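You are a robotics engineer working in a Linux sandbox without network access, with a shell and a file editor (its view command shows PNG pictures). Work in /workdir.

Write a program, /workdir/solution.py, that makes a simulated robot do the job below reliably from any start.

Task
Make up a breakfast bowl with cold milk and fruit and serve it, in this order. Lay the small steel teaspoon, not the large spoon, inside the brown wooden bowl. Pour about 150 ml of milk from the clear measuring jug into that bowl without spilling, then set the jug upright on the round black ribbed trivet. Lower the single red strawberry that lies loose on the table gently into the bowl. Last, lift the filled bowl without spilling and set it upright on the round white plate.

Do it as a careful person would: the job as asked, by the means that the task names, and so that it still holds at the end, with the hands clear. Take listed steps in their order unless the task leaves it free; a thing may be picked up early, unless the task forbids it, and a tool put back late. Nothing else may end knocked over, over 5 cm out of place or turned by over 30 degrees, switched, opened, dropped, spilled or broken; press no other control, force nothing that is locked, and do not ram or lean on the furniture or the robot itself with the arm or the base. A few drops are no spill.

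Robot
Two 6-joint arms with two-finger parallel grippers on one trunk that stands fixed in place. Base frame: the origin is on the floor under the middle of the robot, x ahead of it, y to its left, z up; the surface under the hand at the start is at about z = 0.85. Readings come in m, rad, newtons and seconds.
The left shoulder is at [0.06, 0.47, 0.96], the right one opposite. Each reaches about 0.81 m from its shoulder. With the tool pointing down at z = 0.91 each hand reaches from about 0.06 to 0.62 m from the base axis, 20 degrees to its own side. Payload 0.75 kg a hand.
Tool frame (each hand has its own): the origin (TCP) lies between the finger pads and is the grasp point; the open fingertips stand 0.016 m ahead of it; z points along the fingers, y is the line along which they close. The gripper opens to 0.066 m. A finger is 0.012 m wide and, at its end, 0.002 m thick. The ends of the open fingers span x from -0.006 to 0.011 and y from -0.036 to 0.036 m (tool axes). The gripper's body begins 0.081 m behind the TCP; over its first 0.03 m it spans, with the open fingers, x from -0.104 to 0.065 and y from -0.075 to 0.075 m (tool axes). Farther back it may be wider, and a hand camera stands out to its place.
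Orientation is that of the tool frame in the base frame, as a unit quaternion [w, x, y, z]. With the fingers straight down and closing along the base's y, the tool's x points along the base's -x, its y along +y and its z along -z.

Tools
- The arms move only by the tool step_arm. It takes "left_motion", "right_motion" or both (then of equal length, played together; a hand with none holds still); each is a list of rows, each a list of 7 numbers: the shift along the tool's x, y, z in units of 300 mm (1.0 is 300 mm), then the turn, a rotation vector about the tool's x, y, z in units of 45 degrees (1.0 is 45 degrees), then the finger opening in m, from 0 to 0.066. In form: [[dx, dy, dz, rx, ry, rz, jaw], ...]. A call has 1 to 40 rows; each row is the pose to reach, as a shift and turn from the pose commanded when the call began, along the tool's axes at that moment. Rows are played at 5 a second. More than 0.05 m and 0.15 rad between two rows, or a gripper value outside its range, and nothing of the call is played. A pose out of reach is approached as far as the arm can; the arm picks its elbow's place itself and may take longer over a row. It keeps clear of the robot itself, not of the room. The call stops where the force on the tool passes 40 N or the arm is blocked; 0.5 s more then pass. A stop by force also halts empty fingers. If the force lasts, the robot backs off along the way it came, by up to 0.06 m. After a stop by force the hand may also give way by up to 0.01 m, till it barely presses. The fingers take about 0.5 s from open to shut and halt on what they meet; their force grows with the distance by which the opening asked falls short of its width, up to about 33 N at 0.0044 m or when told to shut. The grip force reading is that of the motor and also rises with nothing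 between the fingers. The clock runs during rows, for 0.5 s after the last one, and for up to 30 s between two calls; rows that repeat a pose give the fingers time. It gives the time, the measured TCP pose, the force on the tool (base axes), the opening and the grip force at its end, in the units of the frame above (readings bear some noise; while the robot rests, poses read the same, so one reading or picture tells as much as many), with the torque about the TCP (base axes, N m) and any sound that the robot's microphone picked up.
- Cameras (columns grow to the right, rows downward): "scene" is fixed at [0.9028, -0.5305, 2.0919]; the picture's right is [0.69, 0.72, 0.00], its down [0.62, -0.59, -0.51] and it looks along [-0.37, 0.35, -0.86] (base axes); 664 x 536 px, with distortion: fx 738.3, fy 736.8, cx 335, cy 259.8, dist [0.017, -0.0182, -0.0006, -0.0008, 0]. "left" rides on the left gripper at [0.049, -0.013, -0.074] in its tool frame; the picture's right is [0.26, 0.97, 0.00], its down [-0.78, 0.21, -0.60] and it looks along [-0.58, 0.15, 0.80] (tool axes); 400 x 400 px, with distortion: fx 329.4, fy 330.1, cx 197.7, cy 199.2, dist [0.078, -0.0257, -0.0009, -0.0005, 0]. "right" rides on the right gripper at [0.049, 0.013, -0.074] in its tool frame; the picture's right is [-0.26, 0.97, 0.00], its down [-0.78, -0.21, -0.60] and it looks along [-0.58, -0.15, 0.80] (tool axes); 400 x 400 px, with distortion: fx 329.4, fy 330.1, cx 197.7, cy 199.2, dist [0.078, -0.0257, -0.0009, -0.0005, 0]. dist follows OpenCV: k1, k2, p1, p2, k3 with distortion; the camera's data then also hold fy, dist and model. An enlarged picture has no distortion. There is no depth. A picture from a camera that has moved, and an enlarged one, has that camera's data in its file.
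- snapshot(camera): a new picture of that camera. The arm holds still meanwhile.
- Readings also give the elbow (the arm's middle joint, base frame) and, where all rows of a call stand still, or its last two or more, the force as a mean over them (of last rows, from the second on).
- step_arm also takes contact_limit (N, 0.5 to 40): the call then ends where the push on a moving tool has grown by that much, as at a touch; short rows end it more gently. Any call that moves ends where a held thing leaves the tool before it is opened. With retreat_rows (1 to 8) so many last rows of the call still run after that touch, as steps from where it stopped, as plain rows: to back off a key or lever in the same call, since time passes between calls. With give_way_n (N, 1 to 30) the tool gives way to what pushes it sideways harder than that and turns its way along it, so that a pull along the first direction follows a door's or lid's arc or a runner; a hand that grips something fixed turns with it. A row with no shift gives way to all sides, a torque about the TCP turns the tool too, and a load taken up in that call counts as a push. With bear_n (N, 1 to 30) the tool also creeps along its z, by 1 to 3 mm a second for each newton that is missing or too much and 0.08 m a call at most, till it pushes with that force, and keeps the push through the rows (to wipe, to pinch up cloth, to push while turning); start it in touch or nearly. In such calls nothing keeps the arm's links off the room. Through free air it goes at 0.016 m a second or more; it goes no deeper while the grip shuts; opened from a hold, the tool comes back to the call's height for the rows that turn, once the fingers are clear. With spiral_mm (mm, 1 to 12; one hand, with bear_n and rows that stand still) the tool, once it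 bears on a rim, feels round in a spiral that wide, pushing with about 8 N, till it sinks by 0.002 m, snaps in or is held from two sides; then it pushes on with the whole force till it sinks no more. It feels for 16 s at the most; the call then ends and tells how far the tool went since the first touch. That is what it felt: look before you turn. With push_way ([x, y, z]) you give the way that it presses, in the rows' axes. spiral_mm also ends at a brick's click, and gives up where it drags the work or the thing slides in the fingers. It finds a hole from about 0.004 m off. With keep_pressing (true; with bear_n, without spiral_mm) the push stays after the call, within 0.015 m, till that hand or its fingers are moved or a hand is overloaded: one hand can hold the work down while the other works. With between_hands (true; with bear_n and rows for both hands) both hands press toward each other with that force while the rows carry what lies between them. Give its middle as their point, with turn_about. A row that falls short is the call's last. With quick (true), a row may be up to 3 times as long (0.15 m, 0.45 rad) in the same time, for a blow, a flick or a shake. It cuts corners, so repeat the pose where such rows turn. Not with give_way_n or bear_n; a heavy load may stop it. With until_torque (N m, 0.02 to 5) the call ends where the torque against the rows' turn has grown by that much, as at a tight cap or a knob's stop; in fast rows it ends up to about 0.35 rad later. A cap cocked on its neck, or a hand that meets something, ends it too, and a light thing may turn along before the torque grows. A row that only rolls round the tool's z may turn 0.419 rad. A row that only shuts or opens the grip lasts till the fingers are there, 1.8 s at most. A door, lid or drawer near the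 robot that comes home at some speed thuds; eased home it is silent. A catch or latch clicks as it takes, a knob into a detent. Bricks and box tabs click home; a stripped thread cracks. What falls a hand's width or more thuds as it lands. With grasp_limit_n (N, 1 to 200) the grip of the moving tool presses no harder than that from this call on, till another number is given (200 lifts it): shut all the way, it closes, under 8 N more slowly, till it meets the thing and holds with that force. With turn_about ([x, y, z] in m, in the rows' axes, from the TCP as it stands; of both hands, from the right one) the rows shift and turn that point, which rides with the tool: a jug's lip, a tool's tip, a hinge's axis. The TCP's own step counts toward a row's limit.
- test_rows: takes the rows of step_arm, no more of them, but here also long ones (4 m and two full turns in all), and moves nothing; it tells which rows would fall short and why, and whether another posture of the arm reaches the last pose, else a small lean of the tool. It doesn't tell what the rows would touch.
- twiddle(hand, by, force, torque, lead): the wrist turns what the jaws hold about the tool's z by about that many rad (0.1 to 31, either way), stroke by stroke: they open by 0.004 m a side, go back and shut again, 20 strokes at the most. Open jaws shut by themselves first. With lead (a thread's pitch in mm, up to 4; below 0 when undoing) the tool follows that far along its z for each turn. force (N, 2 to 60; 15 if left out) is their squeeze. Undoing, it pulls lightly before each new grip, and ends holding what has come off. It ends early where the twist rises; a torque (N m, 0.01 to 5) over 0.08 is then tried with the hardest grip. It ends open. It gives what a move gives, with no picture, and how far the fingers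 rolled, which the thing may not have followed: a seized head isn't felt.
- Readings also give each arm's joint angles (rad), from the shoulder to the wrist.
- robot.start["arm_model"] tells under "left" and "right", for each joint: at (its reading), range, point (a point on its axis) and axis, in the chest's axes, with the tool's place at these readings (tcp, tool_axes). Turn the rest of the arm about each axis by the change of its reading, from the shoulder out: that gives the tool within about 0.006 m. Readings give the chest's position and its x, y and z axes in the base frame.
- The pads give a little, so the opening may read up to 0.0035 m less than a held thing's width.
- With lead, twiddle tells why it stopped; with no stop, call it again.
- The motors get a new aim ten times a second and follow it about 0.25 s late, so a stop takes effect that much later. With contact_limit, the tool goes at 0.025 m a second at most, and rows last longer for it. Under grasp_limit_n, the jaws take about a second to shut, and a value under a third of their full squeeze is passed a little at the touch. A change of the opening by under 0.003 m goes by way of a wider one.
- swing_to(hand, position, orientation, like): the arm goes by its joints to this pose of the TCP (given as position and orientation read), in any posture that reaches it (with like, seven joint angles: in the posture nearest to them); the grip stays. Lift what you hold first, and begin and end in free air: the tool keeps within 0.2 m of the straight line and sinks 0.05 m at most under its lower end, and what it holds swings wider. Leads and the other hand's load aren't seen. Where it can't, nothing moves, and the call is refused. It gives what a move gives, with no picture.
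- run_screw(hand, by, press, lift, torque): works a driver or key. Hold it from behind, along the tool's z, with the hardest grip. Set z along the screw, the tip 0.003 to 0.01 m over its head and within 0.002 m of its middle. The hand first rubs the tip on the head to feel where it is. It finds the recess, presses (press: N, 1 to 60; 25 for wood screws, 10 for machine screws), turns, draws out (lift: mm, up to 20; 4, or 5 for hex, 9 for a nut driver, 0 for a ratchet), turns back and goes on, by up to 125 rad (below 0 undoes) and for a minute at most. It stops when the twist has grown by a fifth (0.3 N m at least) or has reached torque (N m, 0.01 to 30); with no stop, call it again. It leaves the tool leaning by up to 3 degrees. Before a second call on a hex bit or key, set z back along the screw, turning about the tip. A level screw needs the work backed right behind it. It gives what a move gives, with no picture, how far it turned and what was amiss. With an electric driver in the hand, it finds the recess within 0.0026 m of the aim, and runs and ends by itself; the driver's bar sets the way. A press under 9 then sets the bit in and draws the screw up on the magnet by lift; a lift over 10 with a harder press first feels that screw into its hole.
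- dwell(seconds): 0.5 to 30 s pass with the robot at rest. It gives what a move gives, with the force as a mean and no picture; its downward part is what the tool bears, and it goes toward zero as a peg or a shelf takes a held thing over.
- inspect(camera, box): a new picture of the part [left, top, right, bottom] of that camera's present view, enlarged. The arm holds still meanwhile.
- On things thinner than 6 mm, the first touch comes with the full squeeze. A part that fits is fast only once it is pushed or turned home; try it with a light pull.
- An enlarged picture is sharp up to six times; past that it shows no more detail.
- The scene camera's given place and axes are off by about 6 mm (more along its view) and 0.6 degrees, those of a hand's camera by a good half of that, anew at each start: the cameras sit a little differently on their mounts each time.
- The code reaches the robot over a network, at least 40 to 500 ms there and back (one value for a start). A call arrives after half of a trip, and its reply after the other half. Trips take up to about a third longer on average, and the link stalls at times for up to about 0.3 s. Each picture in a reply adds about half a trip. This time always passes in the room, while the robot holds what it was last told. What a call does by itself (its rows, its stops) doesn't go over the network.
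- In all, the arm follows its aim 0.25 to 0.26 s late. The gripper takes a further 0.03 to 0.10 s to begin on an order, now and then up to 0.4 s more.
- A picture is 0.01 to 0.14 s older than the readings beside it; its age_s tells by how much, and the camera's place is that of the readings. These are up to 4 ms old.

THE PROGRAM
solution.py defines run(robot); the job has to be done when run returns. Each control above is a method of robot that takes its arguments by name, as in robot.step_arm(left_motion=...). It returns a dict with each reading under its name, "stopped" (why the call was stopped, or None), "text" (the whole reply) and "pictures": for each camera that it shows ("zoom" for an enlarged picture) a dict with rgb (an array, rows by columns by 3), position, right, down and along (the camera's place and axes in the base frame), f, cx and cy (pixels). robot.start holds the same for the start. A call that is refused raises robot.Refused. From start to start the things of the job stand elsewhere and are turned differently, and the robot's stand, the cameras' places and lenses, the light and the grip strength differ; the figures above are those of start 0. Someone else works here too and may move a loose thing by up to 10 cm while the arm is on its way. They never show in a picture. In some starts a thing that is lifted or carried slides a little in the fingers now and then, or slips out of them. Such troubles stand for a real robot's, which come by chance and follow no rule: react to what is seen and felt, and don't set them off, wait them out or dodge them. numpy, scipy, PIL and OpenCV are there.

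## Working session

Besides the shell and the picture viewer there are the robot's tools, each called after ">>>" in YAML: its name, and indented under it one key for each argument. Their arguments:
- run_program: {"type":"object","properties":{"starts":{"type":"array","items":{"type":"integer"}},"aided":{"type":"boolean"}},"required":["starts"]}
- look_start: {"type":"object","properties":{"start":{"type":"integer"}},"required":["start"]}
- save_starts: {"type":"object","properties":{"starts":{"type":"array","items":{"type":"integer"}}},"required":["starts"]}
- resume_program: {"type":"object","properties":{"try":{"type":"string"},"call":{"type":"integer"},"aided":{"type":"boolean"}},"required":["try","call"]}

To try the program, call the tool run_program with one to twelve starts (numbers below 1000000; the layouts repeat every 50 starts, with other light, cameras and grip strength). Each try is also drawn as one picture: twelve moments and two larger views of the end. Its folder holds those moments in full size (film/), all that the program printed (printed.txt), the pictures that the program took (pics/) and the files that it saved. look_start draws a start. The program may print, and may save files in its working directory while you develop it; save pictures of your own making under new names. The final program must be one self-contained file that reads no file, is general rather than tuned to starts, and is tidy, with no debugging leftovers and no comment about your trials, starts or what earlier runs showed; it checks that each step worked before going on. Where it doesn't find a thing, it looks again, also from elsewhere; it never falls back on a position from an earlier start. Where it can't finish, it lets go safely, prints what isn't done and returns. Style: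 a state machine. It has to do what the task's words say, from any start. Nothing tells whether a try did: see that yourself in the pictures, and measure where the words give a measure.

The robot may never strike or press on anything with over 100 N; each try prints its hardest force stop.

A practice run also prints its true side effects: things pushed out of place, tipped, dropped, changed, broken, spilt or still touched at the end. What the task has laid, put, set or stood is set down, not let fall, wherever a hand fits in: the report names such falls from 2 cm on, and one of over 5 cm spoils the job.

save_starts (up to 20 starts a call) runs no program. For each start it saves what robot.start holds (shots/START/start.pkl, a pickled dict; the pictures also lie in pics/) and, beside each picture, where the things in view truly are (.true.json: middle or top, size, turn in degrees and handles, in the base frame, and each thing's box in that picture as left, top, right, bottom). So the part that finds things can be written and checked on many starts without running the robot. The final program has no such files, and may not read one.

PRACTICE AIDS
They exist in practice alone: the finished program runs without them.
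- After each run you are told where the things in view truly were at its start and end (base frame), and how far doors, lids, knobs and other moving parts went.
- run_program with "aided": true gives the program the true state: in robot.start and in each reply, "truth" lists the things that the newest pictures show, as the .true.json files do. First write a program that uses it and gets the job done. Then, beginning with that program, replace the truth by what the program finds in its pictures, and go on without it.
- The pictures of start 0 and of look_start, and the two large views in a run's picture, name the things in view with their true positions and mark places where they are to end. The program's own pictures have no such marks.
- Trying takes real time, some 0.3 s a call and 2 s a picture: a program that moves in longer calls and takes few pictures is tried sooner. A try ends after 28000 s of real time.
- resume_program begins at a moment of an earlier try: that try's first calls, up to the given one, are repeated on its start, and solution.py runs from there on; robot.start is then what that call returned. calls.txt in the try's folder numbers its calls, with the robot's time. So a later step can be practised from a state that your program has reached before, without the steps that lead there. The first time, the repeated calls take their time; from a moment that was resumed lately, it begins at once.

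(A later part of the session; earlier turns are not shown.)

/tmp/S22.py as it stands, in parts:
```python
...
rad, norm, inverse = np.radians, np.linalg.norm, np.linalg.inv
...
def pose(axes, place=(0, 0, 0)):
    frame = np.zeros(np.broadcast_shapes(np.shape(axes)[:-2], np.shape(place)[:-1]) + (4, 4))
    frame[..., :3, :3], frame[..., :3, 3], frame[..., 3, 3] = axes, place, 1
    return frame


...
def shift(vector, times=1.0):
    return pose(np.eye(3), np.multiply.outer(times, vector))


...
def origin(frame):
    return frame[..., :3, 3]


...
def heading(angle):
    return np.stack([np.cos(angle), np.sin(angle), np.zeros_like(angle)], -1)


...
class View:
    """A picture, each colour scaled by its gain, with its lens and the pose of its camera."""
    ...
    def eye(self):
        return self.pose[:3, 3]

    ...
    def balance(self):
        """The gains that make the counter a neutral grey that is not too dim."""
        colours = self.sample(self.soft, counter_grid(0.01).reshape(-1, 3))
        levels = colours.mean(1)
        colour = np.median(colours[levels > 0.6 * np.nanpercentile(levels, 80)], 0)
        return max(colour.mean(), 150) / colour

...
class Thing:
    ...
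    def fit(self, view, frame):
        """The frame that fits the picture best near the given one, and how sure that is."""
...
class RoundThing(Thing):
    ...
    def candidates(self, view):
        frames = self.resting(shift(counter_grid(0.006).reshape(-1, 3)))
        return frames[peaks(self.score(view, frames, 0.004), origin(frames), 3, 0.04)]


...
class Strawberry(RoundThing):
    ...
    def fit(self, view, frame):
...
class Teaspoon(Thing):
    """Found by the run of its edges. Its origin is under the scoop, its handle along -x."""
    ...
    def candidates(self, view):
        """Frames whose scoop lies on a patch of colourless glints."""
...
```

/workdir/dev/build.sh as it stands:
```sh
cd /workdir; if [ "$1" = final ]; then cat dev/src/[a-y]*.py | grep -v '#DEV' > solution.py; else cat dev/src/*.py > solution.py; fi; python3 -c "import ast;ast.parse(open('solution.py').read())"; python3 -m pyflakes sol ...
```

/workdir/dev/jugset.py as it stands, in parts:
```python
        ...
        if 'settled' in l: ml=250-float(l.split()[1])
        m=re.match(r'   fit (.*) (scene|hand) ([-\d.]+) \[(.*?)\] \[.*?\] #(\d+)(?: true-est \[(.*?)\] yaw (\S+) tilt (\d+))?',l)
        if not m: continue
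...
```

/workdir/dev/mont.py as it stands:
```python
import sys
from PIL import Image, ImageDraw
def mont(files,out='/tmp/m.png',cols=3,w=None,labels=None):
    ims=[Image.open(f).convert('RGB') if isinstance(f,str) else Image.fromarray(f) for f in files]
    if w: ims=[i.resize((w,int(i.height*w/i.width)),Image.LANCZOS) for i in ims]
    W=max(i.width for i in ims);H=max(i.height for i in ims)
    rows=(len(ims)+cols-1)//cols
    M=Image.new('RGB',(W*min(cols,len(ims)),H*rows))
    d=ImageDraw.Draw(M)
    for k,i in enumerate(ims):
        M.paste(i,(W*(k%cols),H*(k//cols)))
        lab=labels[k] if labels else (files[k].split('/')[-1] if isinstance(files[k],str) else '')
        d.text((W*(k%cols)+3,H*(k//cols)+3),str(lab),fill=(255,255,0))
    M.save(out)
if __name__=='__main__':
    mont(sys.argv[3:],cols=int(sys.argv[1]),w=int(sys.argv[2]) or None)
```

>>> run_program:
  starts: [1007,1009,1010,1031,1012,1013,1014,1015]
  aided: true

```text
start 1007: the program ran to its end; ended at 586 s after 400 calls; force stops 0; side effects: spilled 80 ml or g; something was spilt; picture: runs/054_start1007/film.png
truly, at the start (base frame, m): teaspoon middle [0.271, -0.055, 0.857], turned 83.0 degrees; wooden bowl middle [0.473, -0.067, 0.882], turned -11.0 degrees; measuring jug middle [0.352, 0.195, 0.922], turned 78.0 degrees; trivet top [0.564, 0.218, 0.868], turned -27.0 degrees; strawberry middle [0.336, -0.173, 0.863], turned 6.0 degrees; side plate middle [0.471, -0.316, 0.86], turned 6.0 degrees; trivet middle [0.564, 0.218, 0.859], turned -27.0 degrees
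truly, at the end (base frame, m): teaspoon middle [0.528, -0.305, 0.904], turned 168.0 degrees; wooden bowl middle [0.489, -0.332, 0.888], turned -8.0 degrees; measuring jug middle [0.575, 0.225, 0.94], turned 31.0 degrees; trivet top [0.564, 0.218, 0.868], turned -27.0 degrees; strawberry middle [0.463, -0.321, 0.882], turned 42.0 degrees; side plate middle [0.49, -0.321, 0.86], turned 35.0 degrees
truly, parts that move: kitchen scale tare button slides from 0 (shut) to 2 (open) mm: -0 at the start, -0 to -0 on the way, -0 at the end; left hot plate heat dial turns from 210 (shut) to 0 (open) degrees: 210 at the start, 210 to 210 on the way, 210 at the end; dial turns from 0 (shut) to 355 (open) degrees: 0 at the start, 0 to 0 on the way, 0 at the end; right hot plate heat dial turns from 210 (shut) to 0 (open) degrees: 210 at the start, 210 to 210 on the way, 210 at the end
astray stand_jug 0.099
astray serve 0.092
Breakfast is served, with about 157 ml of milk.

start 1009: the program ran to its end; ended at 620 s after 508 calls; force stops 0; side effects: none; picture: runs/054_start1009/film.png
truly, at the start (base frame, m): teaspoon middle [0.311, -0.078, 0.857], turned -100.0 degrees; wooden bowl middle [0.514, -0.011, 0.882], turned -123.0 degrees; measuring jug middle [0.359, 0.206, 0.922], turned 22.0 degrees; trivet top [0.612, 0.286, 0.868], turned -163.0 degrees; strawberry middle [0.305, -0.262, 0.863], turned 76.0 degrees; side plate middle [0.512, -0.282, 0.86], turned 166.0 degrees
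truly, at the end (base frame, m): teaspoon middle [0.556, -0.306, 0.904], turned -162.0 degrees; wooden bowl middle [0.512, -0.282, 0.888], turned -162.0 degrees; measuring jug middle [0.63, 0.299, 0.94], turned 102.0 degrees; trivet top [0.612, 0.286, 0.868], turned -163.0 degrees; strawberry middle [0.484, -0.304, 0.877], turned -39.0 degrees; side plate middle [0.514, -0.282, 0.86], turned 169.0 degrees
truly, parts that move: kitchen scale tare button slides from 0 (shut) to 2 (open) mm: -0 at the start, -0 to -0 on the way, -0 at the end; left hot plate heat dial turns from 210 (shut) to 0 (open) degrees: 210 at the start, 210 to 210 on the way, 210 at the end; right hot plate heat dial turns from 210 (shut) to 0 (open) degrees: 210 at the start, 210 to 210 on the way, 210 at the end
astray stand_jug 0.09
While trying to pick up the jug: the jug is no longer where it was.
While trying to set the jug on the trivet: the jug seems to hang low in the fingers.
While trying to set the bowl on the plate: the wooden bowl seems to hang low in the fingers.
astray serve 0.092
While trying to set the bowl on the plate: the wooden bowl slipped out of the fingers.
While trying to set the bowl on the plate: the wooden bowl seems to hang low in the fingers.
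Breakfast is served, with about 151 ml of milk.

start 1010: the program ran to its end; ended at 593 s after 442 calls; force stops 0; side effects: none; picture: runs/054_start1010/film.png
truly, at the start (base frame, m): teaspoon middle [0.267, 0.055, 0.857], turned 116.0 degrees; wooden bowl middle [0.429, 0.047, 0.882], turned 91.0 degrees; measuring jug middle [0.338, 0.265, 0.922], turned 176.0 degrees; trivet top [0.602, 0.326, 0.868], turned -145.0 degrees; strawberry middle [0.272, -0.216, 0.863], turned -37.0 degrees; side plate middle [0.474, -0.214, 0.86], turned 147.0 degrees
truly, at the end (base frame, m): teaspoon middle [0.478, -0.235, 0.899], turned 106.0 degrees; wooden bowl middle [0.473, -0.214, 0.888], turned 52.0 degrees; measuring jug middle [0.587, 0.325, 0.94], turned -180.0 degrees; trivet top [0.602, 0.326, 0.868], turned -145.0 degrees; strawberry middle [0.497, -0.242, 0.878], turned -170.0 degrees; side plate middle [0.474, -0.213, 0.86], turned 145.0 degrees
truly, parts that move: kitchen scale tare button slides from 0 (shut) to 2 (open) mm: -0 at the start, -0 to -0 on the way, -0 at the end; left hot plate heat dial turns from 210 (shut) to 0 (open) degrees: 210 at the start, 210 to 210 on the way, 210 at the end
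astray stand_jug 0.13
While trying to set the bowl on the plate: the wooden bowl slipped out of the fingers.
astray serve 0.088
Breakfast is served, with about 151 ml of milk.

start 1031: the program ran to its end; ended at 519 s after 384 calls; force stops 0; side effects: none; picture: runs/054_start1031/film.png
truly, at the start (base frame, m): teaspoon middle [0.297, -0.144, 0.857], turned 1.0 degrees; wooden bowl middle [0.405, -0.026, 0.882], turned 81.0 degrees; measuring jug middle [0.316, 0.283, 0.922], turned 4.0 degrees; trivet top [0.663, 0.212, 0.868], turned 108.0 degrees; strawberry middle [0.322, -0.235, 0.863], turned 86.0 degrees; side plate middle [0.508, -0.277, 0.86], turned -172.0 degrees; kitchen scale tare button middle [0.664, -0.305, 0.869], slid to -0.0 (shut 0.0, open 0.002)
truly, at the end (base frame, m): teaspoon middle [0.546, -0.275, 0.902], turned -147.0 degrees; wooden bowl middle [0.504, -0.266, 0.888], turned 49.0 degrees; measuring jug middle [0.673, 0.228, 0.94], turned 74.0 degrees; trivet top [0.663, 0.212, 0.868], turned 108.0 degrees; strawberry middle [0.482, -0.28, 0.877], turned 37.0 degrees; side plate middle [0.507, -0.276, 0.86], turned -173.0 degrees
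truly, parts that move: kitchen scale tare button slides from 0 (shut) to 2 (open) mm: -0 at the start, -0 to -0 on the way, -0 at the end; left hot plate heat dial turns from 210 (shut) to 0 (open) degrees: 210 at the start, 210 to 210 on the way, 210 at the end; dial turns from 0 (shut) to 355 (open) degrees: 0 at the start, 0 to 0 on the way, 0 at the end; right hot plate heat dial turns from 210 (shut) to 0 (open) degrees: 210 at the start, 210 to 210 on the way, 210 at the end
astray stand_jug 0.127
astray serve 0.081
Breakfast is served, with about 149 ml of milk.

start 1012: the program ran to its end; ended at 627 s after 383 calls; force stops 0; side effects: none; picture: runs/054_start1012/film.png
truly, at the start (base frame, m): teaspoon middle [0.316, 0.003, 0.857], turned 75.0 degrees; wooden bowl middle [0.45, -0.039, 0.882], turned -90.0 degrees; measuring jug middle [0.328, 0.171, 0.922], turned 167.0 degrees; trivet top [0.549, 0.301, 0.868], turned -103.0 degrees; strawberry middle [0.297, -0.201, 0.863], turned -152.0 degrees; side plate middle [0.43, -0.239, 0.86], turned -90.0 degrees; trivet middle [0.549, 0.301, 0.859], turned -103.0 degrees
truly, at the end (base frame, m): teaspoon middle [0.448, -0.256, 0.9], turned 120.0 degrees; wooden bowl middle [0.437, -0.233, 0.888], turned -117.0 degrees; measuring jug middle [0.533, 0.296, 0.94], turned -168.0 degrees; trivet top [0.549, 0.301, 0.868], turned -103.0 degrees; strawberry middle [0.45, -0.26, 0.877], turned -136.0 degrees; side plate middle [0.433, -0.239, 0.86], turned -87.0 degrees
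truly, parts that move: kitchen scale tare button slides from 0 (shut) to 2 (open) mm: -0 at the start, -0 to -0 on the way, -0 at the end; left hot plate heat dial turns from 210 (shut) to 0 (open) degrees: 210 at the start, 210 to 210 on the way, 210 at the end; right hot plate heat dial turns from 210 (shut) to 0 (open) degrees: 210 at the start, 210 to 210 on the way, 210 at the end
astray stand_jug 0.094
astray serve 0.068
Breakfast is served, with about 138 ml of milk.

start 1013: the program ran to its end; ended at 611 s after 432 calls; force stops 0; side effects: none; picture: runs/054_start1013/film.png
truly, at the start (base frame, m): teaspoon middle [0.278, -0.015, 0.857], turned 104.0 degrees; wooden bowl middle [0.445, -0.053, 0.882], turned 43.0 degrees; measuring jug middle [0.338, 0.181, 0.922], turned 48.0 degrees; trivet top [0.64, 0.19, 0.868], turned -86.0 degrees; strawberry middle [0.295, -0.258, 0.863], turned -117.0 degrees; side plate middle [0.482, -0.317, 0.86], turned -48.0 degrees
truly, at the end (base frame, m): teaspoon middle [0.501, -0.353, 0.902], turned 160.0 degrees; wooden bowl middle [0.485, -0.316, 0.888], turned 12.0 degrees; measuring jug middle [0.644, 0.209, 0.94], turned 87.0 degrees; trivet top [0.64, 0.19, 0.868], turned -86.0 degrees; strawberry middle [0.459, -0.332, 0.885], turned 160.0 degrees; side plate middle [0.48, -0.317, 0.86], turned -51.0 degrees
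truly, parts that move: kitchen scale tare button slides from 0 (shut) to 2 (open) mm: -0 at the start, -0 to -0 on the way, -0 at the end; left hot plate heat dial turns from 210 (shut) to 0 (open) degrees: 210 at the start, 210 to 210 on the way, 210 at the end; right hot plate heat dial turns from 210 (shut) to 0 (open) degrees: 210 at the start, 210 to 210 on the way, 210 at the end; dial turns from 0 (shut) to 355 (open) degrees: 0 at the start, 0 to 0 on the way, 0 at the end
While trying to pour the milk: the jug seems to hang low in the fingers.
astray stand_jug 0.115
astray serve 0.08
While trying to set the bowl on the plate: the wooden bowl seems to hang low in the fingers.
Breakfast is served, with about 149 ml of milk.

start 1014: the program ran to its end; ended at 592 s after 434 calls; force stops 0; side effects: none; picture: runs/054_start1014/film.png
truly, at the start (base frame, m): teaspoon middle [0.321, 0.01, 0.857], turned 134.0 degrees; wooden bowl middle [0.525, -0.014, 0.882], turned 87.0 degrees; measuring jug middle [0.406, 0.184, 0.922], turned -27.0 degrees; trivet top [0.678, 0.249, 0.868], turned 7.0 degrees; strawberry middle [0.342, -0.156, 0.863], turned -2.0 degrees; side plate middle [0.526, -0.332, 0.86], turned 18.0 degrees
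truly, at the end (base frame, m): teaspoon middle [0.541, -0.363, 0.901], turned 116.0 degrees; wooden bowl middle [0.524, -0.337, 0.888], turned 47.0 degrees; measuring jug middle [0.681, 0.263, 0.94], turned 107.0 degrees; strawberry middle [0.532, -0.375, 0.879], turned 137.0 degrees; side plate middle [0.525, -0.332, 0.86], turned 17.0 degrees
truly, parts that move: kitchen scale tare button slides from 0 (shut) to 2 (open) mm: -0 at the start, -0 to -0 on the way, -0 at the end; left hot plate heat dial turns from 210 (shut) to 0 (open) degrees: 210 at the start, 210 to 210 on the way, 210 at the end; right hot plate heat dial turns from 210 (shut) to 0 (open) degrees: 210 at the start, 210 to 210 on the way, 210 at the end
astray stand_jug 0.085
astray serve 0.077
Breakfast is served, with about 144 ml of milk.

start 1015: the program ran to its end; ended at 649 s after 388 calls; force stops 0; side effects: none; picture: runs/054_start1015/film.png
truly, at the start (base frame, m): teaspoon middle [0.255, 0.006, 0.857], turned -102.0 degrees; wooden bowl middle [0.402, 0.018, 0.882], turned 1.0 degrees; measuring jug middle [0.386, 0.296, 0.922], turned -90.0 degrees; trivet top [0.597, 0.241, 0.868], turned -49.0 degrees; strawberry middle [0.254, -0.205, 0.863], turned -170.0 degrees; side plate middle [0.505, -0.288, 0.86], turned -83.0 degrees; trivet middle [0.597, 0.241, 0.859], turned -49.0 degrees
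truly, at the end (base frame, m): teaspoon middle [0.531, -0.306, 0.901], turned 157.0 degrees; wooden bowl middle [0.506, -0.284, 0.888], turned -51.0 degrees; measuring jug middle [0.581, 0.242, 0.94], turned -172.0 degrees; trivet top [0.597, 0.241, 0.868], turned -49.0 degrees; strawberry middle [0.494, -0.324, 0.883], turned 144.0 degrees; side plate middle [0.501, -0.287, 0.86], turned -89.0 degrees
truly, parts that move: kitchen scale tare button slides from 0 (shut) to 2 (open) mm: -0 at the start, -0 to -0 on the way, -0 at the end; left hot plate heat dial turns from 210 (shut) to 0 (open) degrees: 210 at the start, 210 to 210 on the way, 210 at the end
astray stand_jug 0.111
astray serve 0.079
Breakfast is served, with about 153 ml of milk.
```

```bash
cd /workdir && cp dev/old/solution_v21_final.py solution.py
```

```text
(no output)
```

```bash
cd /workdir && for r in 054_start1007 053_start1002 053_start1006; do echo "--- $r"; awk '/== SERVE/{f=1} f' runs/$r/log.txt | grep -E "fit wooden|TROUBLE|set down|opened|lifted" | sed 's/\[[-0-9. ]*|[-0-9. ]*\]//; s/true-est//; s/  */ /g' | head -7; done
```

```text
--- 054_start1007
 set down #137 [-6 5 -5] yaw -11 tilt 3/0.5
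 opened #138 [-21 15 1] yaw 1 tilt 25/0.5
 fit wooden bowl scene 0.3991 [ 0.443 -0.229 0.867] #140 [-6 -3 3] yaw 8 tilt 39/21.8
 lifted #149 [-2 -3 6] yaw 6 tilt 9/0.5 0.0065
 set down #157 [-4 -2 9] yaw 7 tilt 7/0.4
 opened #158 [-6 -7 5] yaw 7 tilt 0/0.4
 fit wooden bowl scene 0.8007 [ 0.495 -0.337 0.857] #159 [-6 5 -0] yaw 7 tilt 0/0.0
--- 053_start1002
TROUBLE the wooden bowl seems to hang low in the fingers
 set down #159 [-12 6 15] yaw -85 tilt 4/0.2
 opened #160 [-14 3 18] yaw -85 tilt 5/0.2
 fit wooden bowl scene 0.368 [ 0.444 -0.158 0.868] #161 [-13 -0 -0] yaw -82 tilt 32/21.8
 lifted #170 [-8 -2 4] yaw -91 tilt 5/0.3 0.0053
 set down #178 [-12 -2 4] yaw -91 tilt 3/0.5
 opened #179 [-11 -4 3] yaw -91 tilt 0/0.5
--- 053_start1006
TROUBLE the wooden bowl seems to hang low in the fingers
 set down #145 [-1 -2 14] yaw -95 tilt 2/0.5
 opened #146 [-35 14 13] yaw -56 tilt 29/0.5
 fit wooden bowl scene 0.3616 [ 0.383 -0.093 0.867] #148 [-3 0 -1] yaw -66 tilt 28/21.8
 lifted #157 [-5 1 -9] yaw -64 tilt 7/0.5 0.0049
TROUBLE the wooden bowl seems to hang low in the fingers
 set down #167 [0 1 19] yaw -64 tilt 4/0.6
```

```bash
cd /workdir && sh dev/build.sh final; grep -nE "DEV|LOG|KEEP|TRUE|FMT|debug|\.dim\b|open\(|pickle|truth|astray|trial" solution.py; awk 'length>120' solution.py; python3 -c "import solution"; rm -rf __pycache__; cp solution.py dev/old/solution_v22_final.py; cp -r dev/src dev/old/src_v22; md5sum solution.py
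```

```text
1778 solution.py
4e24fdd95ef1372c1541c97eec04efbb  solution.py
```

>>> run_program:
  starts: [236,237,238,239,240,241,242,243,244,245,246,247]
  aided: false

```text
start 236: the program ran to its end; ended at 541 s after 384 calls; force stops 0; side effects: none; picture: runs/055_start236/film.png
truly, at the start (base frame, m): teaspoon middle [0.355, 0.0, 0.857], turned 173.0 degrees; wooden bowl middle [0.568, -0.048, 0.882], turned 76.0 degrees; measuring jug middle [0.356, 0.246, 0.922], turned -103.0 degrees; trivet top [0.612, 0.281, 0.868], turned 57.0 degrees; strawberry middle [0.29, -0.203, 0.863], turned -138.0 degrees; side plate middle [0.487, -0.281, 0.86], turned -7.0 degrees; kitchen scale tare button middle [0.664, -0.305, 0.869], slid to -0.0 (shut 0.0, open 0.002)
truly, at the end (base frame, m): teaspoon middle [0.521, -0.283, 0.9], turned 167.0 degrees; wooden bowl middle [0.495, -0.274, 0.888], turned 34.0 degrees; measuring jug middle [0.594, 0.292, 0.94], turned -140.0 degrees; trivet top [0.612, 0.281, 0.868], turned 57.0 degrees; strawberry middle [0.453, -0.269, 0.885], turned -13.0 degrees; side plate middle [0.487, -0.281, 0.86], turned -7.0 degrees
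truly, parts that move: kitchen scale tare button slides from 0 (shut) to 2 (open) mm: -0 at the start, -0 to -0 on the way, -0 at the end; left hot plate heat dial turns from 210 (shut) to 0 (open) degrees: 210 at the start, 210 to 210 on the way, 210 at the end; right hot plate heat dial turns from 210 (shut) to 0 (open) degrees: 210 at the start, 210 to 210 on the way, 210 at the end
While trying to pick up the jug: the jug is no longer where it was.
While trying to set the jug on the trivet: the jug seems to hang low in the fingers.
While trying to lower the strawberry into the bowl: the strawberry has to be held in another way.
While trying to set the bowl on the plate: the wooden bowl seems to hang low in the fingers.
Breakfast is served, with about 153 ml of milk.

start 237: the program ran to its end; ended at 425 s after 299 calls; force stops 0; side effects: none; picture: runs/055_start237/film.png
truly, at the start (base frame, m): teaspoon middle [0.267, -0.036, 0.857], turned 108.0 degrees; wooden bowl middle [0.47, -0.135, 0.882], turned -122.0 degrees; measuring jug middle [0.351, 0.157, 0.922], turned -66.0 degrees; trivet top [0.579, 0.241, 0.868], turned 50.0 degrees; strawberry middle [0.258, -0.29, 0.863], turned 100.0 degrees; side plate middle [0.407, -0.364, 0.86], turned -5.0 degrees; trivet middle [0.579, 0.241, 0.859], turned 50.0 degrees; kitchen scale tare button middle [0.664, -0.355, 0.869], slid to -0.0 (shut 0.0, open 0.002)
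truly, at the end (base frame, m): teaspoon middle [0.395, -0.388, 0.901], turned 65.0 degrees; wooden bowl middle [0.408, -0.362, 0.888], turned -134.0 degrees; measuring jug middle [0.566, 0.24, 0.94], turned -132.0 degrees; trivet top [0.579, 0.241, 0.868], turned 50.0 degrees; strawberry middle [0.429, -0.328, 0.884], turned -148.0 degrees; side plate middle [0.407, -0.364, 0.86], turned -5.0 degrees
truly, parts that move: kitchen scale tare button slides from 0 (shut) to 2 (open) mm: -0 at the start, -0 to -0 on the way, -0 at the end; left hot plate heat dial turns from 210 (shut) to 0 (open) degrees: 210 at the start, 210 to 210 on the way, 210 at the end
While trying to pick up the teaspoon: the teaspoon is no longer where it was.
Breakfast is served, with about 146 ml of milk.

start 238: the program ran to its end; ended at 380 s after 274 calls; force stops 0; side effects: none; picture: runs/055_start238/film.png
truly, at the start (base frame, m): teaspoon middle [0.246, -0.044, 0.857], turned 90.0 degrees; wooden bowl middle [0.403, 0.031, 0.882], turned -92.0 degrees; measuring jug middle [0.322, 0.283, 0.922], turned 77.0 degrees; trivet top [0.556, 0.272, 0.868], turned -169.0 degrees; strawberry middle [0.244, -0.191, 0.863], turned -7.0 degrees; side plate middle [0.393, -0.214, 0.86], turned 1.0 degrees; trivet middle [0.556, 0.272, 0.859], turned -169.0 degrees
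truly, at the end (base frame, m): teaspoon middle [0.413, -0.238, 0.9], turned 80.0 degrees; wooden bowl middle [0.397, -0.213, 0.888], turned -110.0 degrees; measuring jug middle [0.559, 0.286, 0.94], turned 104.0 degrees; trivet top [0.556, 0.272, 0.868], turned -169.0 degrees; strawberry middle [0.418, -0.178, 0.883], turned -46.0 degrees; side plate middle [0.393, -0.214, 0.86], turned 1.0 degrees
truly, parts that move: kitchen scale tare button slides from 0 (shut) to 2 (open) mm: -0 at the start, -0 to -0 on the way, -0 at the end
While trying to set the bowl on the plate: the wooden bowl seems to hang low in the fingers.
Breakfast is served, with about 146 ml of milk.

start 239: the program ran to its end; ended at 474 s after 313 calls; force stops 0; side effects: none; picture: runs/055_start239/film.png
truly, at the start (base frame, m): teaspoon middle [0.277, 0.001, 0.857], turned -121.0 degrees; wooden bowl middle [0.455, 0.001, 0.882], turned 174.0 degrees; measuring jug middle [0.324, 0.273, 0.922], turned -164.0 degrees; trivet top [0.577, 0.272, 0.868], turned -83.0 degrees; strawberry middle [0.38, -0.151, 0.863], turned -35.0 degrees; side plate middle [0.39, -0.308, 0.86], turned 96.0 degrees; trivet middle [0.577, 0.272, 0.859], turned -83.0 degrees
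truly, at the end (base frame, m): teaspoon middle [0.422, -0.297, 0.9], turned 160.0 degrees; wooden bowl middle [0.392, -0.302, 0.888], turned 164.0 degrees; measuring jug middle [0.581, 0.256, 0.94], turned -119.0 degrees; trivet top [0.577, 0.272, 0.868], turned -83.0 degrees; strawberry middle [0.372, -0.32, 0.876], turned -47.0 degrees; side plate middle [0.39, -0.308, 0.86], turned 96.0 degrees
truly, parts that move: kitchen scale tare button slides from 0 (shut) to 2 (open) mm: -0 at the start, -0 to -0 on the way, -0 at the end; left hot plate heat dial turns from 210 (shut) to 0 (open) degrees: 210 at the start, 210 to 210 on the way, 210 at the end
While trying to pour the milk: the jug seems to hang low in the fingers.
Breakfast is served, with about 159 ml of milk.

start 240: the program ran to its end; ended at 497 s after 303 calls; force stops 0; side effects: none; picture: runs/055_start240/film.png
truly, at the start (base frame, m): teaspoon middle [0.284, -0.041, 0.857], turned -97.0 degrees; wooden bowl middle [0.405, 0.013, 0.882], turned -174.0 degrees; measuring jug middle [0.299, 0.223, 0.922], turned -96.0 degrees; trivet top [0.626, 0.22, 0.868], turned -179.0 degrees; strawberry middle [0.279, -0.216, 0.863], turned -134.0 degrees; side plate middle [0.431, -0.236, 0.86], turned 93.0 degrees
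truly, at the end (base frame, m): teaspoon middle [0.44, -0.205, 0.901], turned -96.0 degrees; wooden bowl middle [0.43, -0.233, 0.888], turned 160.0 degrees; measuring jug middle [0.617, 0.205, 0.94], turned -134.0 degrees; trivet top [0.626, 0.22, 0.868], turned -179.0 degrees; strawberry middle [0.428, -0.276, 0.883], turned 81.0 degrees; side plate middle [0.431, -0.236, 0.86], turned 93.0 degrees
truly, parts that move: kitchen scale tare button slides from 0 (shut) to 2 (open) mm: -0 at the start, -0 to -0 on the way, -0 at the end; left hot plate heat dial turns from 210 (shut) to 0 (open) degrees: 210 at the start, 210 to 210 on the way, 210 at the end
Breakfast is served, with about 140 ml of milk.

start 241: the program ran to its end; ended at 537 s after 372 calls; force stops 0; side effects: none; picture: runs/055_start241/film.png
truly, at the start (base frame, m): teaspoon middle [0.336, -0.006, 0.857], turned 173.0 degrees; wooden bowl middle [0.571, 0.037, 0.882], turned 138.0 degrees; measuring jug middle [0.353, 0.213, 0.922], turned 82.0 degrees; trivet top [0.616, 0.264, 0.868], turned 180.0 degrees; strawberry middle [0.335, -0.164, 0.863], turned -137.0 degrees; side plate middle [0.546, -0.215, 0.86], turned 71.0 degrees
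truly, at the end (base frame, m): teaspoon middle [0.557, -0.178, 0.901], turned -114.0 degrees; wooden bowl middle [0.547, -0.205, 0.888], turned 137.0 degrees; measuring jug middle [0.609, 0.276, 0.94], turned 119.0 degrees; trivet top [0.616, 0.264, 0.868], turned 180.0 degrees; strawberry middle [0.541, -0.248, 0.881], turned 97.0 degrees; side plate middle [0.546, -0.215, 0.86], turned 71.0 degrees
truly, parts that move: left hot plate heat dial turns from 210 (shut) to 0 (open) degrees: 210 at the start, 210 to 210 on the way, 210 at the end; kitchen scale tare button slides from 0 (shut) to 2 (open) mm: -0 at the start, -0 to -0 on the way, -0 at the end; right hot plate heat dial turns from 210 (shut) to 0 (open) degrees: 210 at the start, 210 to 210 on the way, 210 at the end
While trying to pick up the teaspoon: the teaspoon is no longer where it was.
While trying to set the bowl on the plate: the wooden bowl seems to hang low in the fingers.
Breakfast is served, with about 155 ml of milk.

start 242: the program ran to its end; ended at 390 s after 279 calls; force stops 0; side effects: none; picture: runs/055_start242/film.png
truly, at the start (base frame, m): teaspoon middle [0.264, 0.036, 0.857], turned 88.0 degrees; wooden bowl middle [0.42, 0.027, 0.882], turned -94.0 degrees; measuring jug middle [0.337, 0.227, 0.922], turned -57.0 degrees; trivet top [0.627, 0.282, 0.868], turned -5.0 degrees; strawberry middle [0.26, -0.119, 0.863], turned 6.0 degrees; side plate middle [0.453, -0.207, 0.86], turned -158.0 degrees; trivet middle [0.627, 0.282, 0.859], turned -5.0 degrees
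truly, at the end (base frame, m): teaspoon middle [0.46, -0.236, 0.901], turned 108.0 degrees; wooden bowl middle [0.454, -0.205, 0.888], turned -109.0 degrees; measuring jug middle [0.645, 0.288, 0.94], turned 60.0 degrees; strawberry middle [0.458, -0.174, 0.879], turned -124.0 degrees; side plate middle [0.453, -0.207, 0.86], turned -158.0 degrees
truly, parts that move: kitchen scale tare button slides from 0 (shut) to 2 (open) mm: -0 at the start, -0 to -0 on the way, -0 at the end; left hot plate heat dial turns from 210 (shut) to 0 (open) degrees: 210 at the start, 210 to 210 on the way, 210 at the end; dial turns from 0 (shut) to 355 (open) degrees: 0 at the start, 0 to 0 on the way, 0 at the end
While trying to set the jug on the trivet: the jug seems to hang low in the fingers.
Breakfast is served, with about 146 ml of milk.

start 243: the program ran to its end; ended at 367 s after 270 calls; force stops 0; side effects: none; picture: runs/055_start243/film.png
truly, at the start (base frame, m): teaspoon middle [0.32, -0.168, 0.857], turned 117.0 degrees; wooden bowl middle [0.541, -0.08, 0.882], turned -4.0 degrees; measuring jug middle [0.378, 0.083, 0.922], turned -175.0 degrees; trivet top [0.613, 0.245, 0.868], turned 68.0 degrees; strawberry middle [0.31, -0.287, 0.863], turned -82.0 degrees; side plate middle [0.526, -0.316, 0.86], turned 80.0 degrees
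truly, at the end (base frame, m): teaspoon middle [0.56, -0.319, 0.901], turned -177.0 degrees; wooden bowl middle [0.528, -0.32, 0.888], turned -17.0 degrees; measuring jug middle [0.599, 0.238, 0.94], turned -151.0 degrees; trivet top [0.613, 0.245, 0.868], turned 68.0 degrees; strawberry middle [0.507, -0.315, 0.89], turned -150.0 degrees; side plate middle [0.526, -0.316, 0.86], turned 80.0 degrees
truly, parts that move: kitchen scale tare button slides from 0 (shut) to 2 (open) mm: -0 at the start, -0 to -0 on the way, -0 at the end; left hot plate heat dial turns from 210 (shut) to 0 (open) degrees: 210 at the start, 210 to 210 on the way, 210 at the end; right hot plate heat dial turns from 210 (shut) to 0 (open) degrees: 210 at the start, 210 to 210 on the way, 210 at the end
Breakfast is served, with about 144 ml of milk.

start 244: the program ran to its end; ended at 693 s after 486 calls; force stops 0; side effects: none; picture: runs/055_start244/film.png
truly, at the start (base frame, m): teaspoon middle [0.267, -0.098, 0.857], turned 104.0 degrees; wooden bowl middle [0.588, -0.087, 0.882], turned -61.0 degrees; measuring jug middle [0.383, 0.081, 0.922], turned 90.0 degrees; trivet top [0.584, 0.17, 0.868], turned 34.0 degrees; strawberry middle [0.352, -0.304, 0.863], turned -66.0 degrees; side plate middle [0.515, -0.32, 0.86], turned 174.0 degrees; trivet middle [0.584, 0.17, 0.859], turned 34.0 degrees; kitchen scale tare button middle [0.664, -0.355, 0.869], slid to -0.0 (shut 0.0, open 0.002)
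truly, at the end (base frame, m): teaspoon middle [0.541, -0.309, 0.899], turned -158.0 degrees; wooden bowl middle [0.521, -0.322, 0.888], turned -83.0 degrees; measuring jug middle [0.588, 0.18, 0.94], turned 92.0 degrees; trivet top [0.584, 0.17, 0.868], turned 34.0 degrees; strawberry middle [0.495, -0.331, 0.882], turned 19.0 degrees; side plate middle [0.515, -0.32, 0.86], turned 174.0 degrees
truly, parts that move: kitchen scale tare button slides from 0 (shut) to 2 (open) mm: -0 at the start, -0 to -0 on the way, -0 at the end; left hot plate heat dial turns from 210 (shut) to 0 (open) degrees: 210 at the start, 210 to 210 on the way, 210 at the end; dial turns from 0 (shut) to 355 (open) degrees: 0 at the start, 0 to 0 on the way, 0 at the end; right hot plate heat dial turns from 210 (shut) to 0 (open) degrees: 210 at the start, 210 to 210 on the way, 210 at the end
While trying to pour the milk: the jug seems to hang low in the fingers.
While trying to pour the milk: the jug has to be held in another way.
While trying to pour the milk: the jug seems to hang low in the fingers.
While trying to pour the milk: the jug has to be held in another way.
While trying to pour the milk: the jug seems to hang low in the fingers.
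While trying to pour the milk: the jug has to be held in another way.
While trying to pour the milk: the jug seems to hang low in the fingers.
While trying to pour the milk: the jug has to be held in another way.
Breakfast is served, with about 151 ml of milk.

start 245: the program ran to its end; ended at 496 s after 281 calls; force stops 0; side effects: none; picture: runs/055_start245/film.png
truly, at the start (base frame, m): teaspoon middle [0.323, -0.082, 0.857], turned 103.0 degrees; wooden bowl middle [0.483, -0.027, 0.882], turned -107.0 degrees; measuring jug middle [0.438, 0.288, 0.922], turned 144.0 degrees; trivet top [0.684, 0.211, 0.868], turned 12.0 degrees; strawberry middle [0.311, -0.287, 0.863], turned -122.0 degrees; side plate middle [0.555, -0.302, 0.86], turned -94.0 degrees
truly, at the end (base frame, m): teaspoon middle [0.58, -0.308, 0.9], turned 163.0 degrees; wooden bowl middle [0.556, -0.301, 0.888], turned -140.0 degrees; measuring jug middle [0.688, 0.229, 0.94], turned 88.0 degrees; trivet top [0.684, 0.211, 0.868], turned 12.0 degrees; strawberry middle [0.578, -0.277, 0.879], turned -117.0 degrees; side plate middle [0.555, -0.302, 0.86], turned -94.0 degrees
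truly, parts that move: kitchen scale tare button slides from 0 (shut) to 2 (open) mm: -0 at the start, -0 to -0 on the way, -0 at the end; left hot plate heat dial turns from 210 (shut) to 0 (open) degrees: 210 at the start, 210 to 210 on the way, 210 at the end; right hot plate heat dial turns from 210 (shut) to 0 (open) degrees: 210 at the start, 210 to 210 on the way, 210 at the end
Breakfast is served, with about 142 ml of milk.

start 246: the program ran to its end; ended at 442 s after 302 calls; force stops 0; side effects: none; picture: runs/055_start246/film.png
truly, at the start (base frame, m): teaspoon middle [0.247, -0.07, 0.857], turned -90.0 degrees; wooden bowl middle [0.377, -0.043, 0.882], turned 8.0 degrees; measuring jug middle [0.36, 0.158, 0.922], turned 39.0 degrees; trivet top [0.618, 0.131, 0.868], turned -86.0 degrees; strawberry middle [0.28, -0.206, 0.863], turned -88.0 degrees; side plate middle [0.485, -0.324, 0.86], turned 86.0 degrees; trivet middle [0.618, 0.131, 0.859], turned -86.0 degrees
truly, at the end (base frame, m): teaspoon middle [0.515, -0.305, 0.901], turned 178.0 degrees; wooden bowl middle [0.487, -0.322, 0.888], turned -41.0 degrees; measuring jug middle [0.607, 0.142, 0.94], turned 105.0 degrees; trivet top [0.618, 0.131, 0.868], turned -86.0 degrees; strawberry middle [0.45, -0.311, 0.88], turned 34.0 degrees; side plate middle [0.485, -0.324, 0.86], turned 86.0 degrees
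truly, parts that move: kitchen scale tare button slides from 0 (shut) to 2 (open) mm: -0 at the start, -0 to -0 on the way, -0 at the end
While trying to set the bowl on the plate: the wooden bowl slipped out of the fingers.
Breakfast is served, with about 153 ml of milk.

start 247: the program ran to its end; ended at 553 s after 312 calls; force stops 0; side effects: none; picture: runs/055_start247/film.png
truly, at the start (base frame, m): teaspoon middle [0.262, 0.038, 0.857], turned 83.0 degrees; wooden bowl middle [0.43, 0.068, 0.882], turned 89.0 degrees; measuring jug middle [0.328, 0.311, 0.922], turned 127.0 degrees; trivet top [0.62, 0.313, 0.868], turned -124.0 degrees; strawberry middle [0.306, -0.2, 0.863], turned -65.0 degrees; side plate middle [0.449, -0.149, 0.86], turned -180.0 degrees; trivet middle [0.62, 0.313, 0.859], turned -124.0 degrees
truly, at the end (base frame, m): teaspoon middle [0.457, -0.174, 0.901], turned 98.0 degrees; wooden bowl middle [0.453, -0.142, 0.888], turned 79.0 degrees; measuring jug middle [0.62, 0.328, 0.94], turned 108.0 degrees; strawberry middle [0.449, -0.112, 0.88], turned -84.0 degrees; side plate middle [0.449, -0.149, 0.86], turned -180.0 degrees
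truly, parts that move: kitchen scale tare button slides from 0 (shut) to 2 (open) mm: -0 at the start, -0 to -0 on the way, -0 at the end; left hot plate heat dial turns from 210 (shut) to 0 (open) degrees: 210 at the start, 210 to 210 on the way, 210 at the end
While trying to see where the teaspoon is: the teaspoon is not to be seen.
Breakfast is served, with about 155 ml of milk.
```

```bash
cd /workdir && python3 - <<'E'
import glob,sys
sys.path.insert(0,'dev')
from mont import mont
fs=[sorted(glob.glob(f'runs/055_start{s}/pics/*_zoom.png'))[-1] for s in range(236,248)]
mont(fs,cols=6,w=250,labels=list(range(236,248)))
fs=sorted(glob.glob('runs/055_start244/film/*.png'))[2:10]
mont(fs,out='/tmp/m2.png',cols=4,w=330)
E
ls runs/055_start247/pics | grep -v json | tr '\n' ' ' | sed 's/.png//g; s/zoom/z/g' | cut -c1-700; cat dev/probe_dump.py | head -40; grep dwell runs/055_start2{39,40,46}/calls.txt
```

```text
000_left 000_right 000_scene 001_left 002_right 007_z 008_z 009_z 010_z 011_z 012_z 013_scene 014_z 015_z 016_z 017_z 018_z 019_z 020_z 022_z 023_z 024_z 025_z 027_z 028_z 031_right 035_right 039_left 044_right 048_right 052_left 055_scene 056_z 057_z 058_z 059_z 060_z 061_z 062_z 063_z 065_z 068_left 072_left 077_left 078_z 081_left 082_z 088_left 089_z 094_scene 098_left 099_z 125_scene 126_z 127_z 129_scene 130_z 131_z 132_scene 133_z 135_left 138_left 139_z 142_left 143_z 148_left 149_z 154_scene 155_z 157_z 159_z 161_z 162_left 163_z 166_right 168_z 169_right 172_z 173_right 175_z 176_right 179_z 180_right 182_z 183_right 185_z 186_right 188_z 189_right 191_z 192_right 194_z 195_right 1
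import numpy as np
from scipy.spatial.transform import Rotation as R
def run(robot):
    S = dict(robot.start)
    def true(name):
        return [t for t in robot.snapshot(camera="scene")["truth"] if t["name"] == name and "centre" in t][0]
    side = "left" if S["left_opening"] < 0.03 else "right"
    jug, bowl = true("measuring jug"), true("wooden bowl")
    back = np.subtract(jug["centre"], bowl["centre"]) * (1, 1, 0); back /= np.linalg.norm(back)
    axis = np.cross(back, (0, 0, 1))
    def go(d, w, n):
        M = R.from_quat(np.roll(S[side + "_orientation"], -1)).as_matrix()
        rows = [[*(M.T @ d * k / n / 0.3), *(M.T @ w * k / n / 45), 0.0] for k in range(1, n + 1)]
        S.update(robot.step_arm(**{side + "_motion": np.array(rows).tolist()}))
    go(np.array([0, 0, 0.02]), -5 * axis, 8)
    go(0.16 * back, 0 * axis, 25)
    go(-0.04 * back + (0, 0, 0.0), 35 * axis, 35)
    go(-0.04 * back + (0, 0, 0.0), 30 * axis, 35)
    robot.dwell(seconds=6)
    print(true("measuring jug")["tilt"])
runs/055_start239/calls.txt:152 224.5 s dwell
runs/055_start239/calls.txt:171 248.2 s dwell
runs/055_start240/calls.txt:158 277.2 s dwell
runs/055_start246/calls.txt:139 196.2 s dwell
```

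View /tmp/m.png

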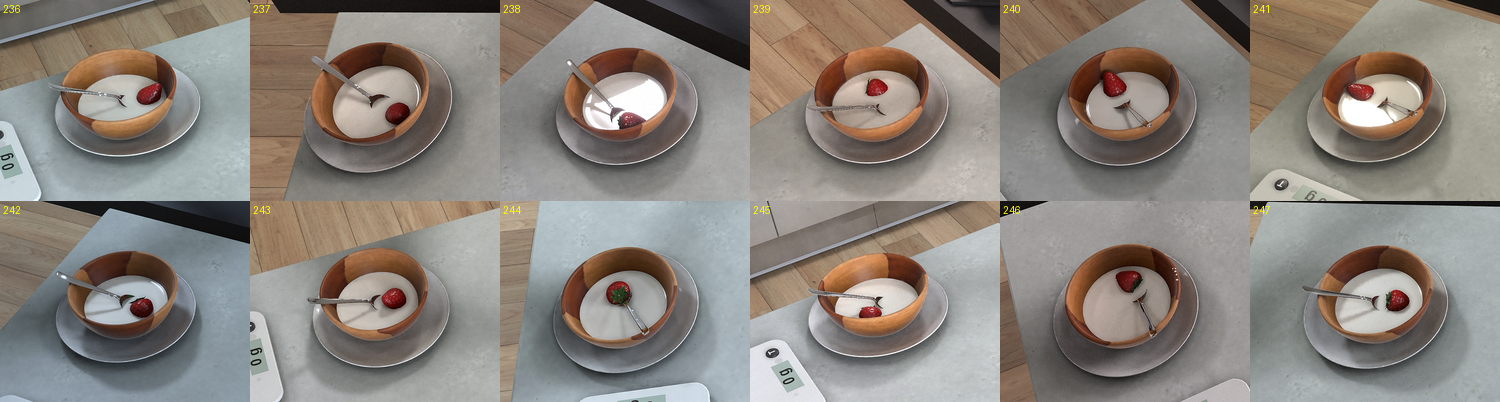

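View /tmp/m2.png

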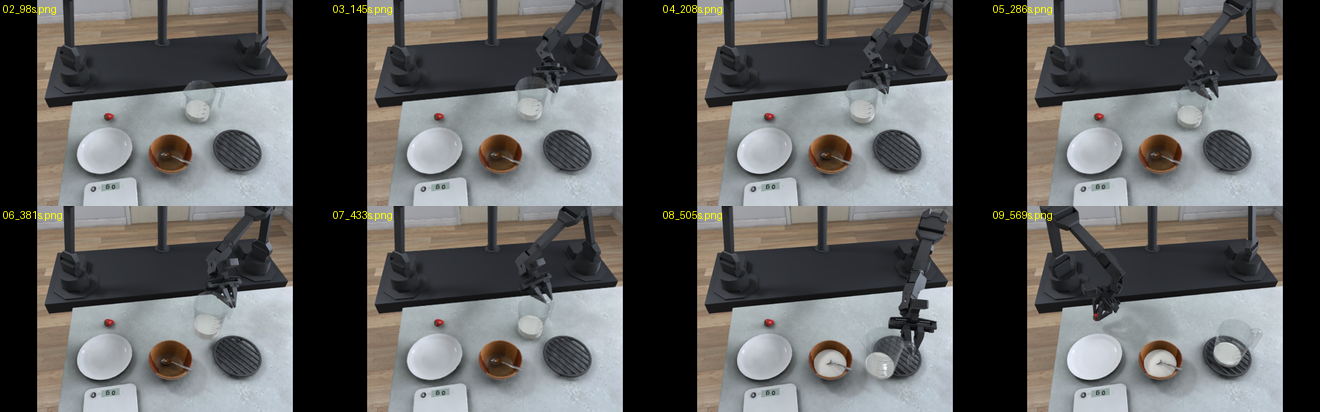

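```bash
cd /workdir && cat dev/src/*.py > /tmp/S22.py && cat > /tmp/t247.py <<'E'
import warnings; warnings.simplefilter('ignore')
import sys,json,numpy as np,os,time,cv2,glob
sys.path.insert(0,'/tmp'); os.chdir('/tmp')
import S22 as S
from PIL import Image
P='/workdir/runs/055_start247/pics/'
def data(n):
    d=json.load(open(P+n+'.json')); d['rgb']=np.array(Image.open(P+n+'.png').convert('RGB')); return d
G={k:S.View(data('000_'+k)).balance() for k in('scene','left','right')}; G['zoom']=G['scene']
V=lambda n:S.View(data(n),G[n[4:]])
sp=S.Teaspoon(); true=np.array([.262,.038,.85])+.046*S.heading(S.rad(83.)); print('true scoop',true)
for n in('013_scene','055_scene'):
    print(n,S.origin(sp.candidates(V(n)))[:,:2].round(3).tolist())
for i in list(range(19,29))+list(range(56,66)):
    n='%03d_zoom'%i
    if not os.path.exists(P+n+'.png'): continue
    v=V(n); h,w=v.rgb.shape[:2]; ray=v.pose[:3,:3]@np.r_[(np.array([w/2,h/2])-v.centre)/v.focal,1]; c=v.eye+ray*(.88-v.eye[2])/ray[2]
    f,s=sp.fit(v,S.shift(true)); print(n,c[:2],'fit from truth',f[:2,3],round(s,2))
E
python3 /tmp/t247.py; P=runs/055_start247/pics; python3 dev/mont.py 3 440 $P/013_scene.png $P/031_right.png $P/065_zoom.png
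```

```text
true scoop [0.268 0.084 0.85 ]
013_scene [[0.242, -0.029], [0.248, 0.067], [0.65, -0.219], [0.652, -0.272], [0.629, 0.393]]
055_scene [[0.242, -0.029], [0.247, 0.066], [0.65, -0.219], [0.652, -0.272], [0.631, 0.393]]
019_zoom [ 0.241 -0.03 ] fit from truth [0.255 0.082] 0.43
020_zoom [0.247 0.066] fit from truth [0.255 0.083] 0.42
022_zoom [ 0.649 -0.22 ] fit from truth [0.242 0.058] 0.0
023_zoom [ 0.65  -0.255] fit from truth [0.242 0.058] 0.0
024_zoom [0.628 0.391] fit from truth [0.242 0.058] 0.0
025_zoom [0.421 0.065] fit from truth [0.255 0.082] 0.43
027_zoom [0.616 0.31 ] fit from truth [0.242 0.058] 0.0
028_zoom [ 0.438 -0.159] fit from truth [0.275 0.076] 0.09
056_zoom [0.421 0.065] fit from truth [0.255 0.082] 0.43
057_zoom [ 0.241 -0.03 ] fit from truth [0.255 0.082] 0.41
058_zoom [0.244 0.064] fit from truth [0.255 0.082] 0.45
059_zoom [ 0.649 -0.22 ] fit from truth [0.242 0.058] 0.0
060_zoom [ 0.65  -0.255] fit from truth [0.242 0.058] 0.0
061_zoom [0.63  0.392] fit from truth [0.242 0.058] 0.0
062_zoom [0.421 0.065] fit from truth [0.255 0.082] 0.43
063_zoom [0.616 0.31 ] fit from truth [0.242 0.058] 0.0
065_zoom [ 0.438 -0.159] fit from truth [0.274 0.076] 0.09
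```

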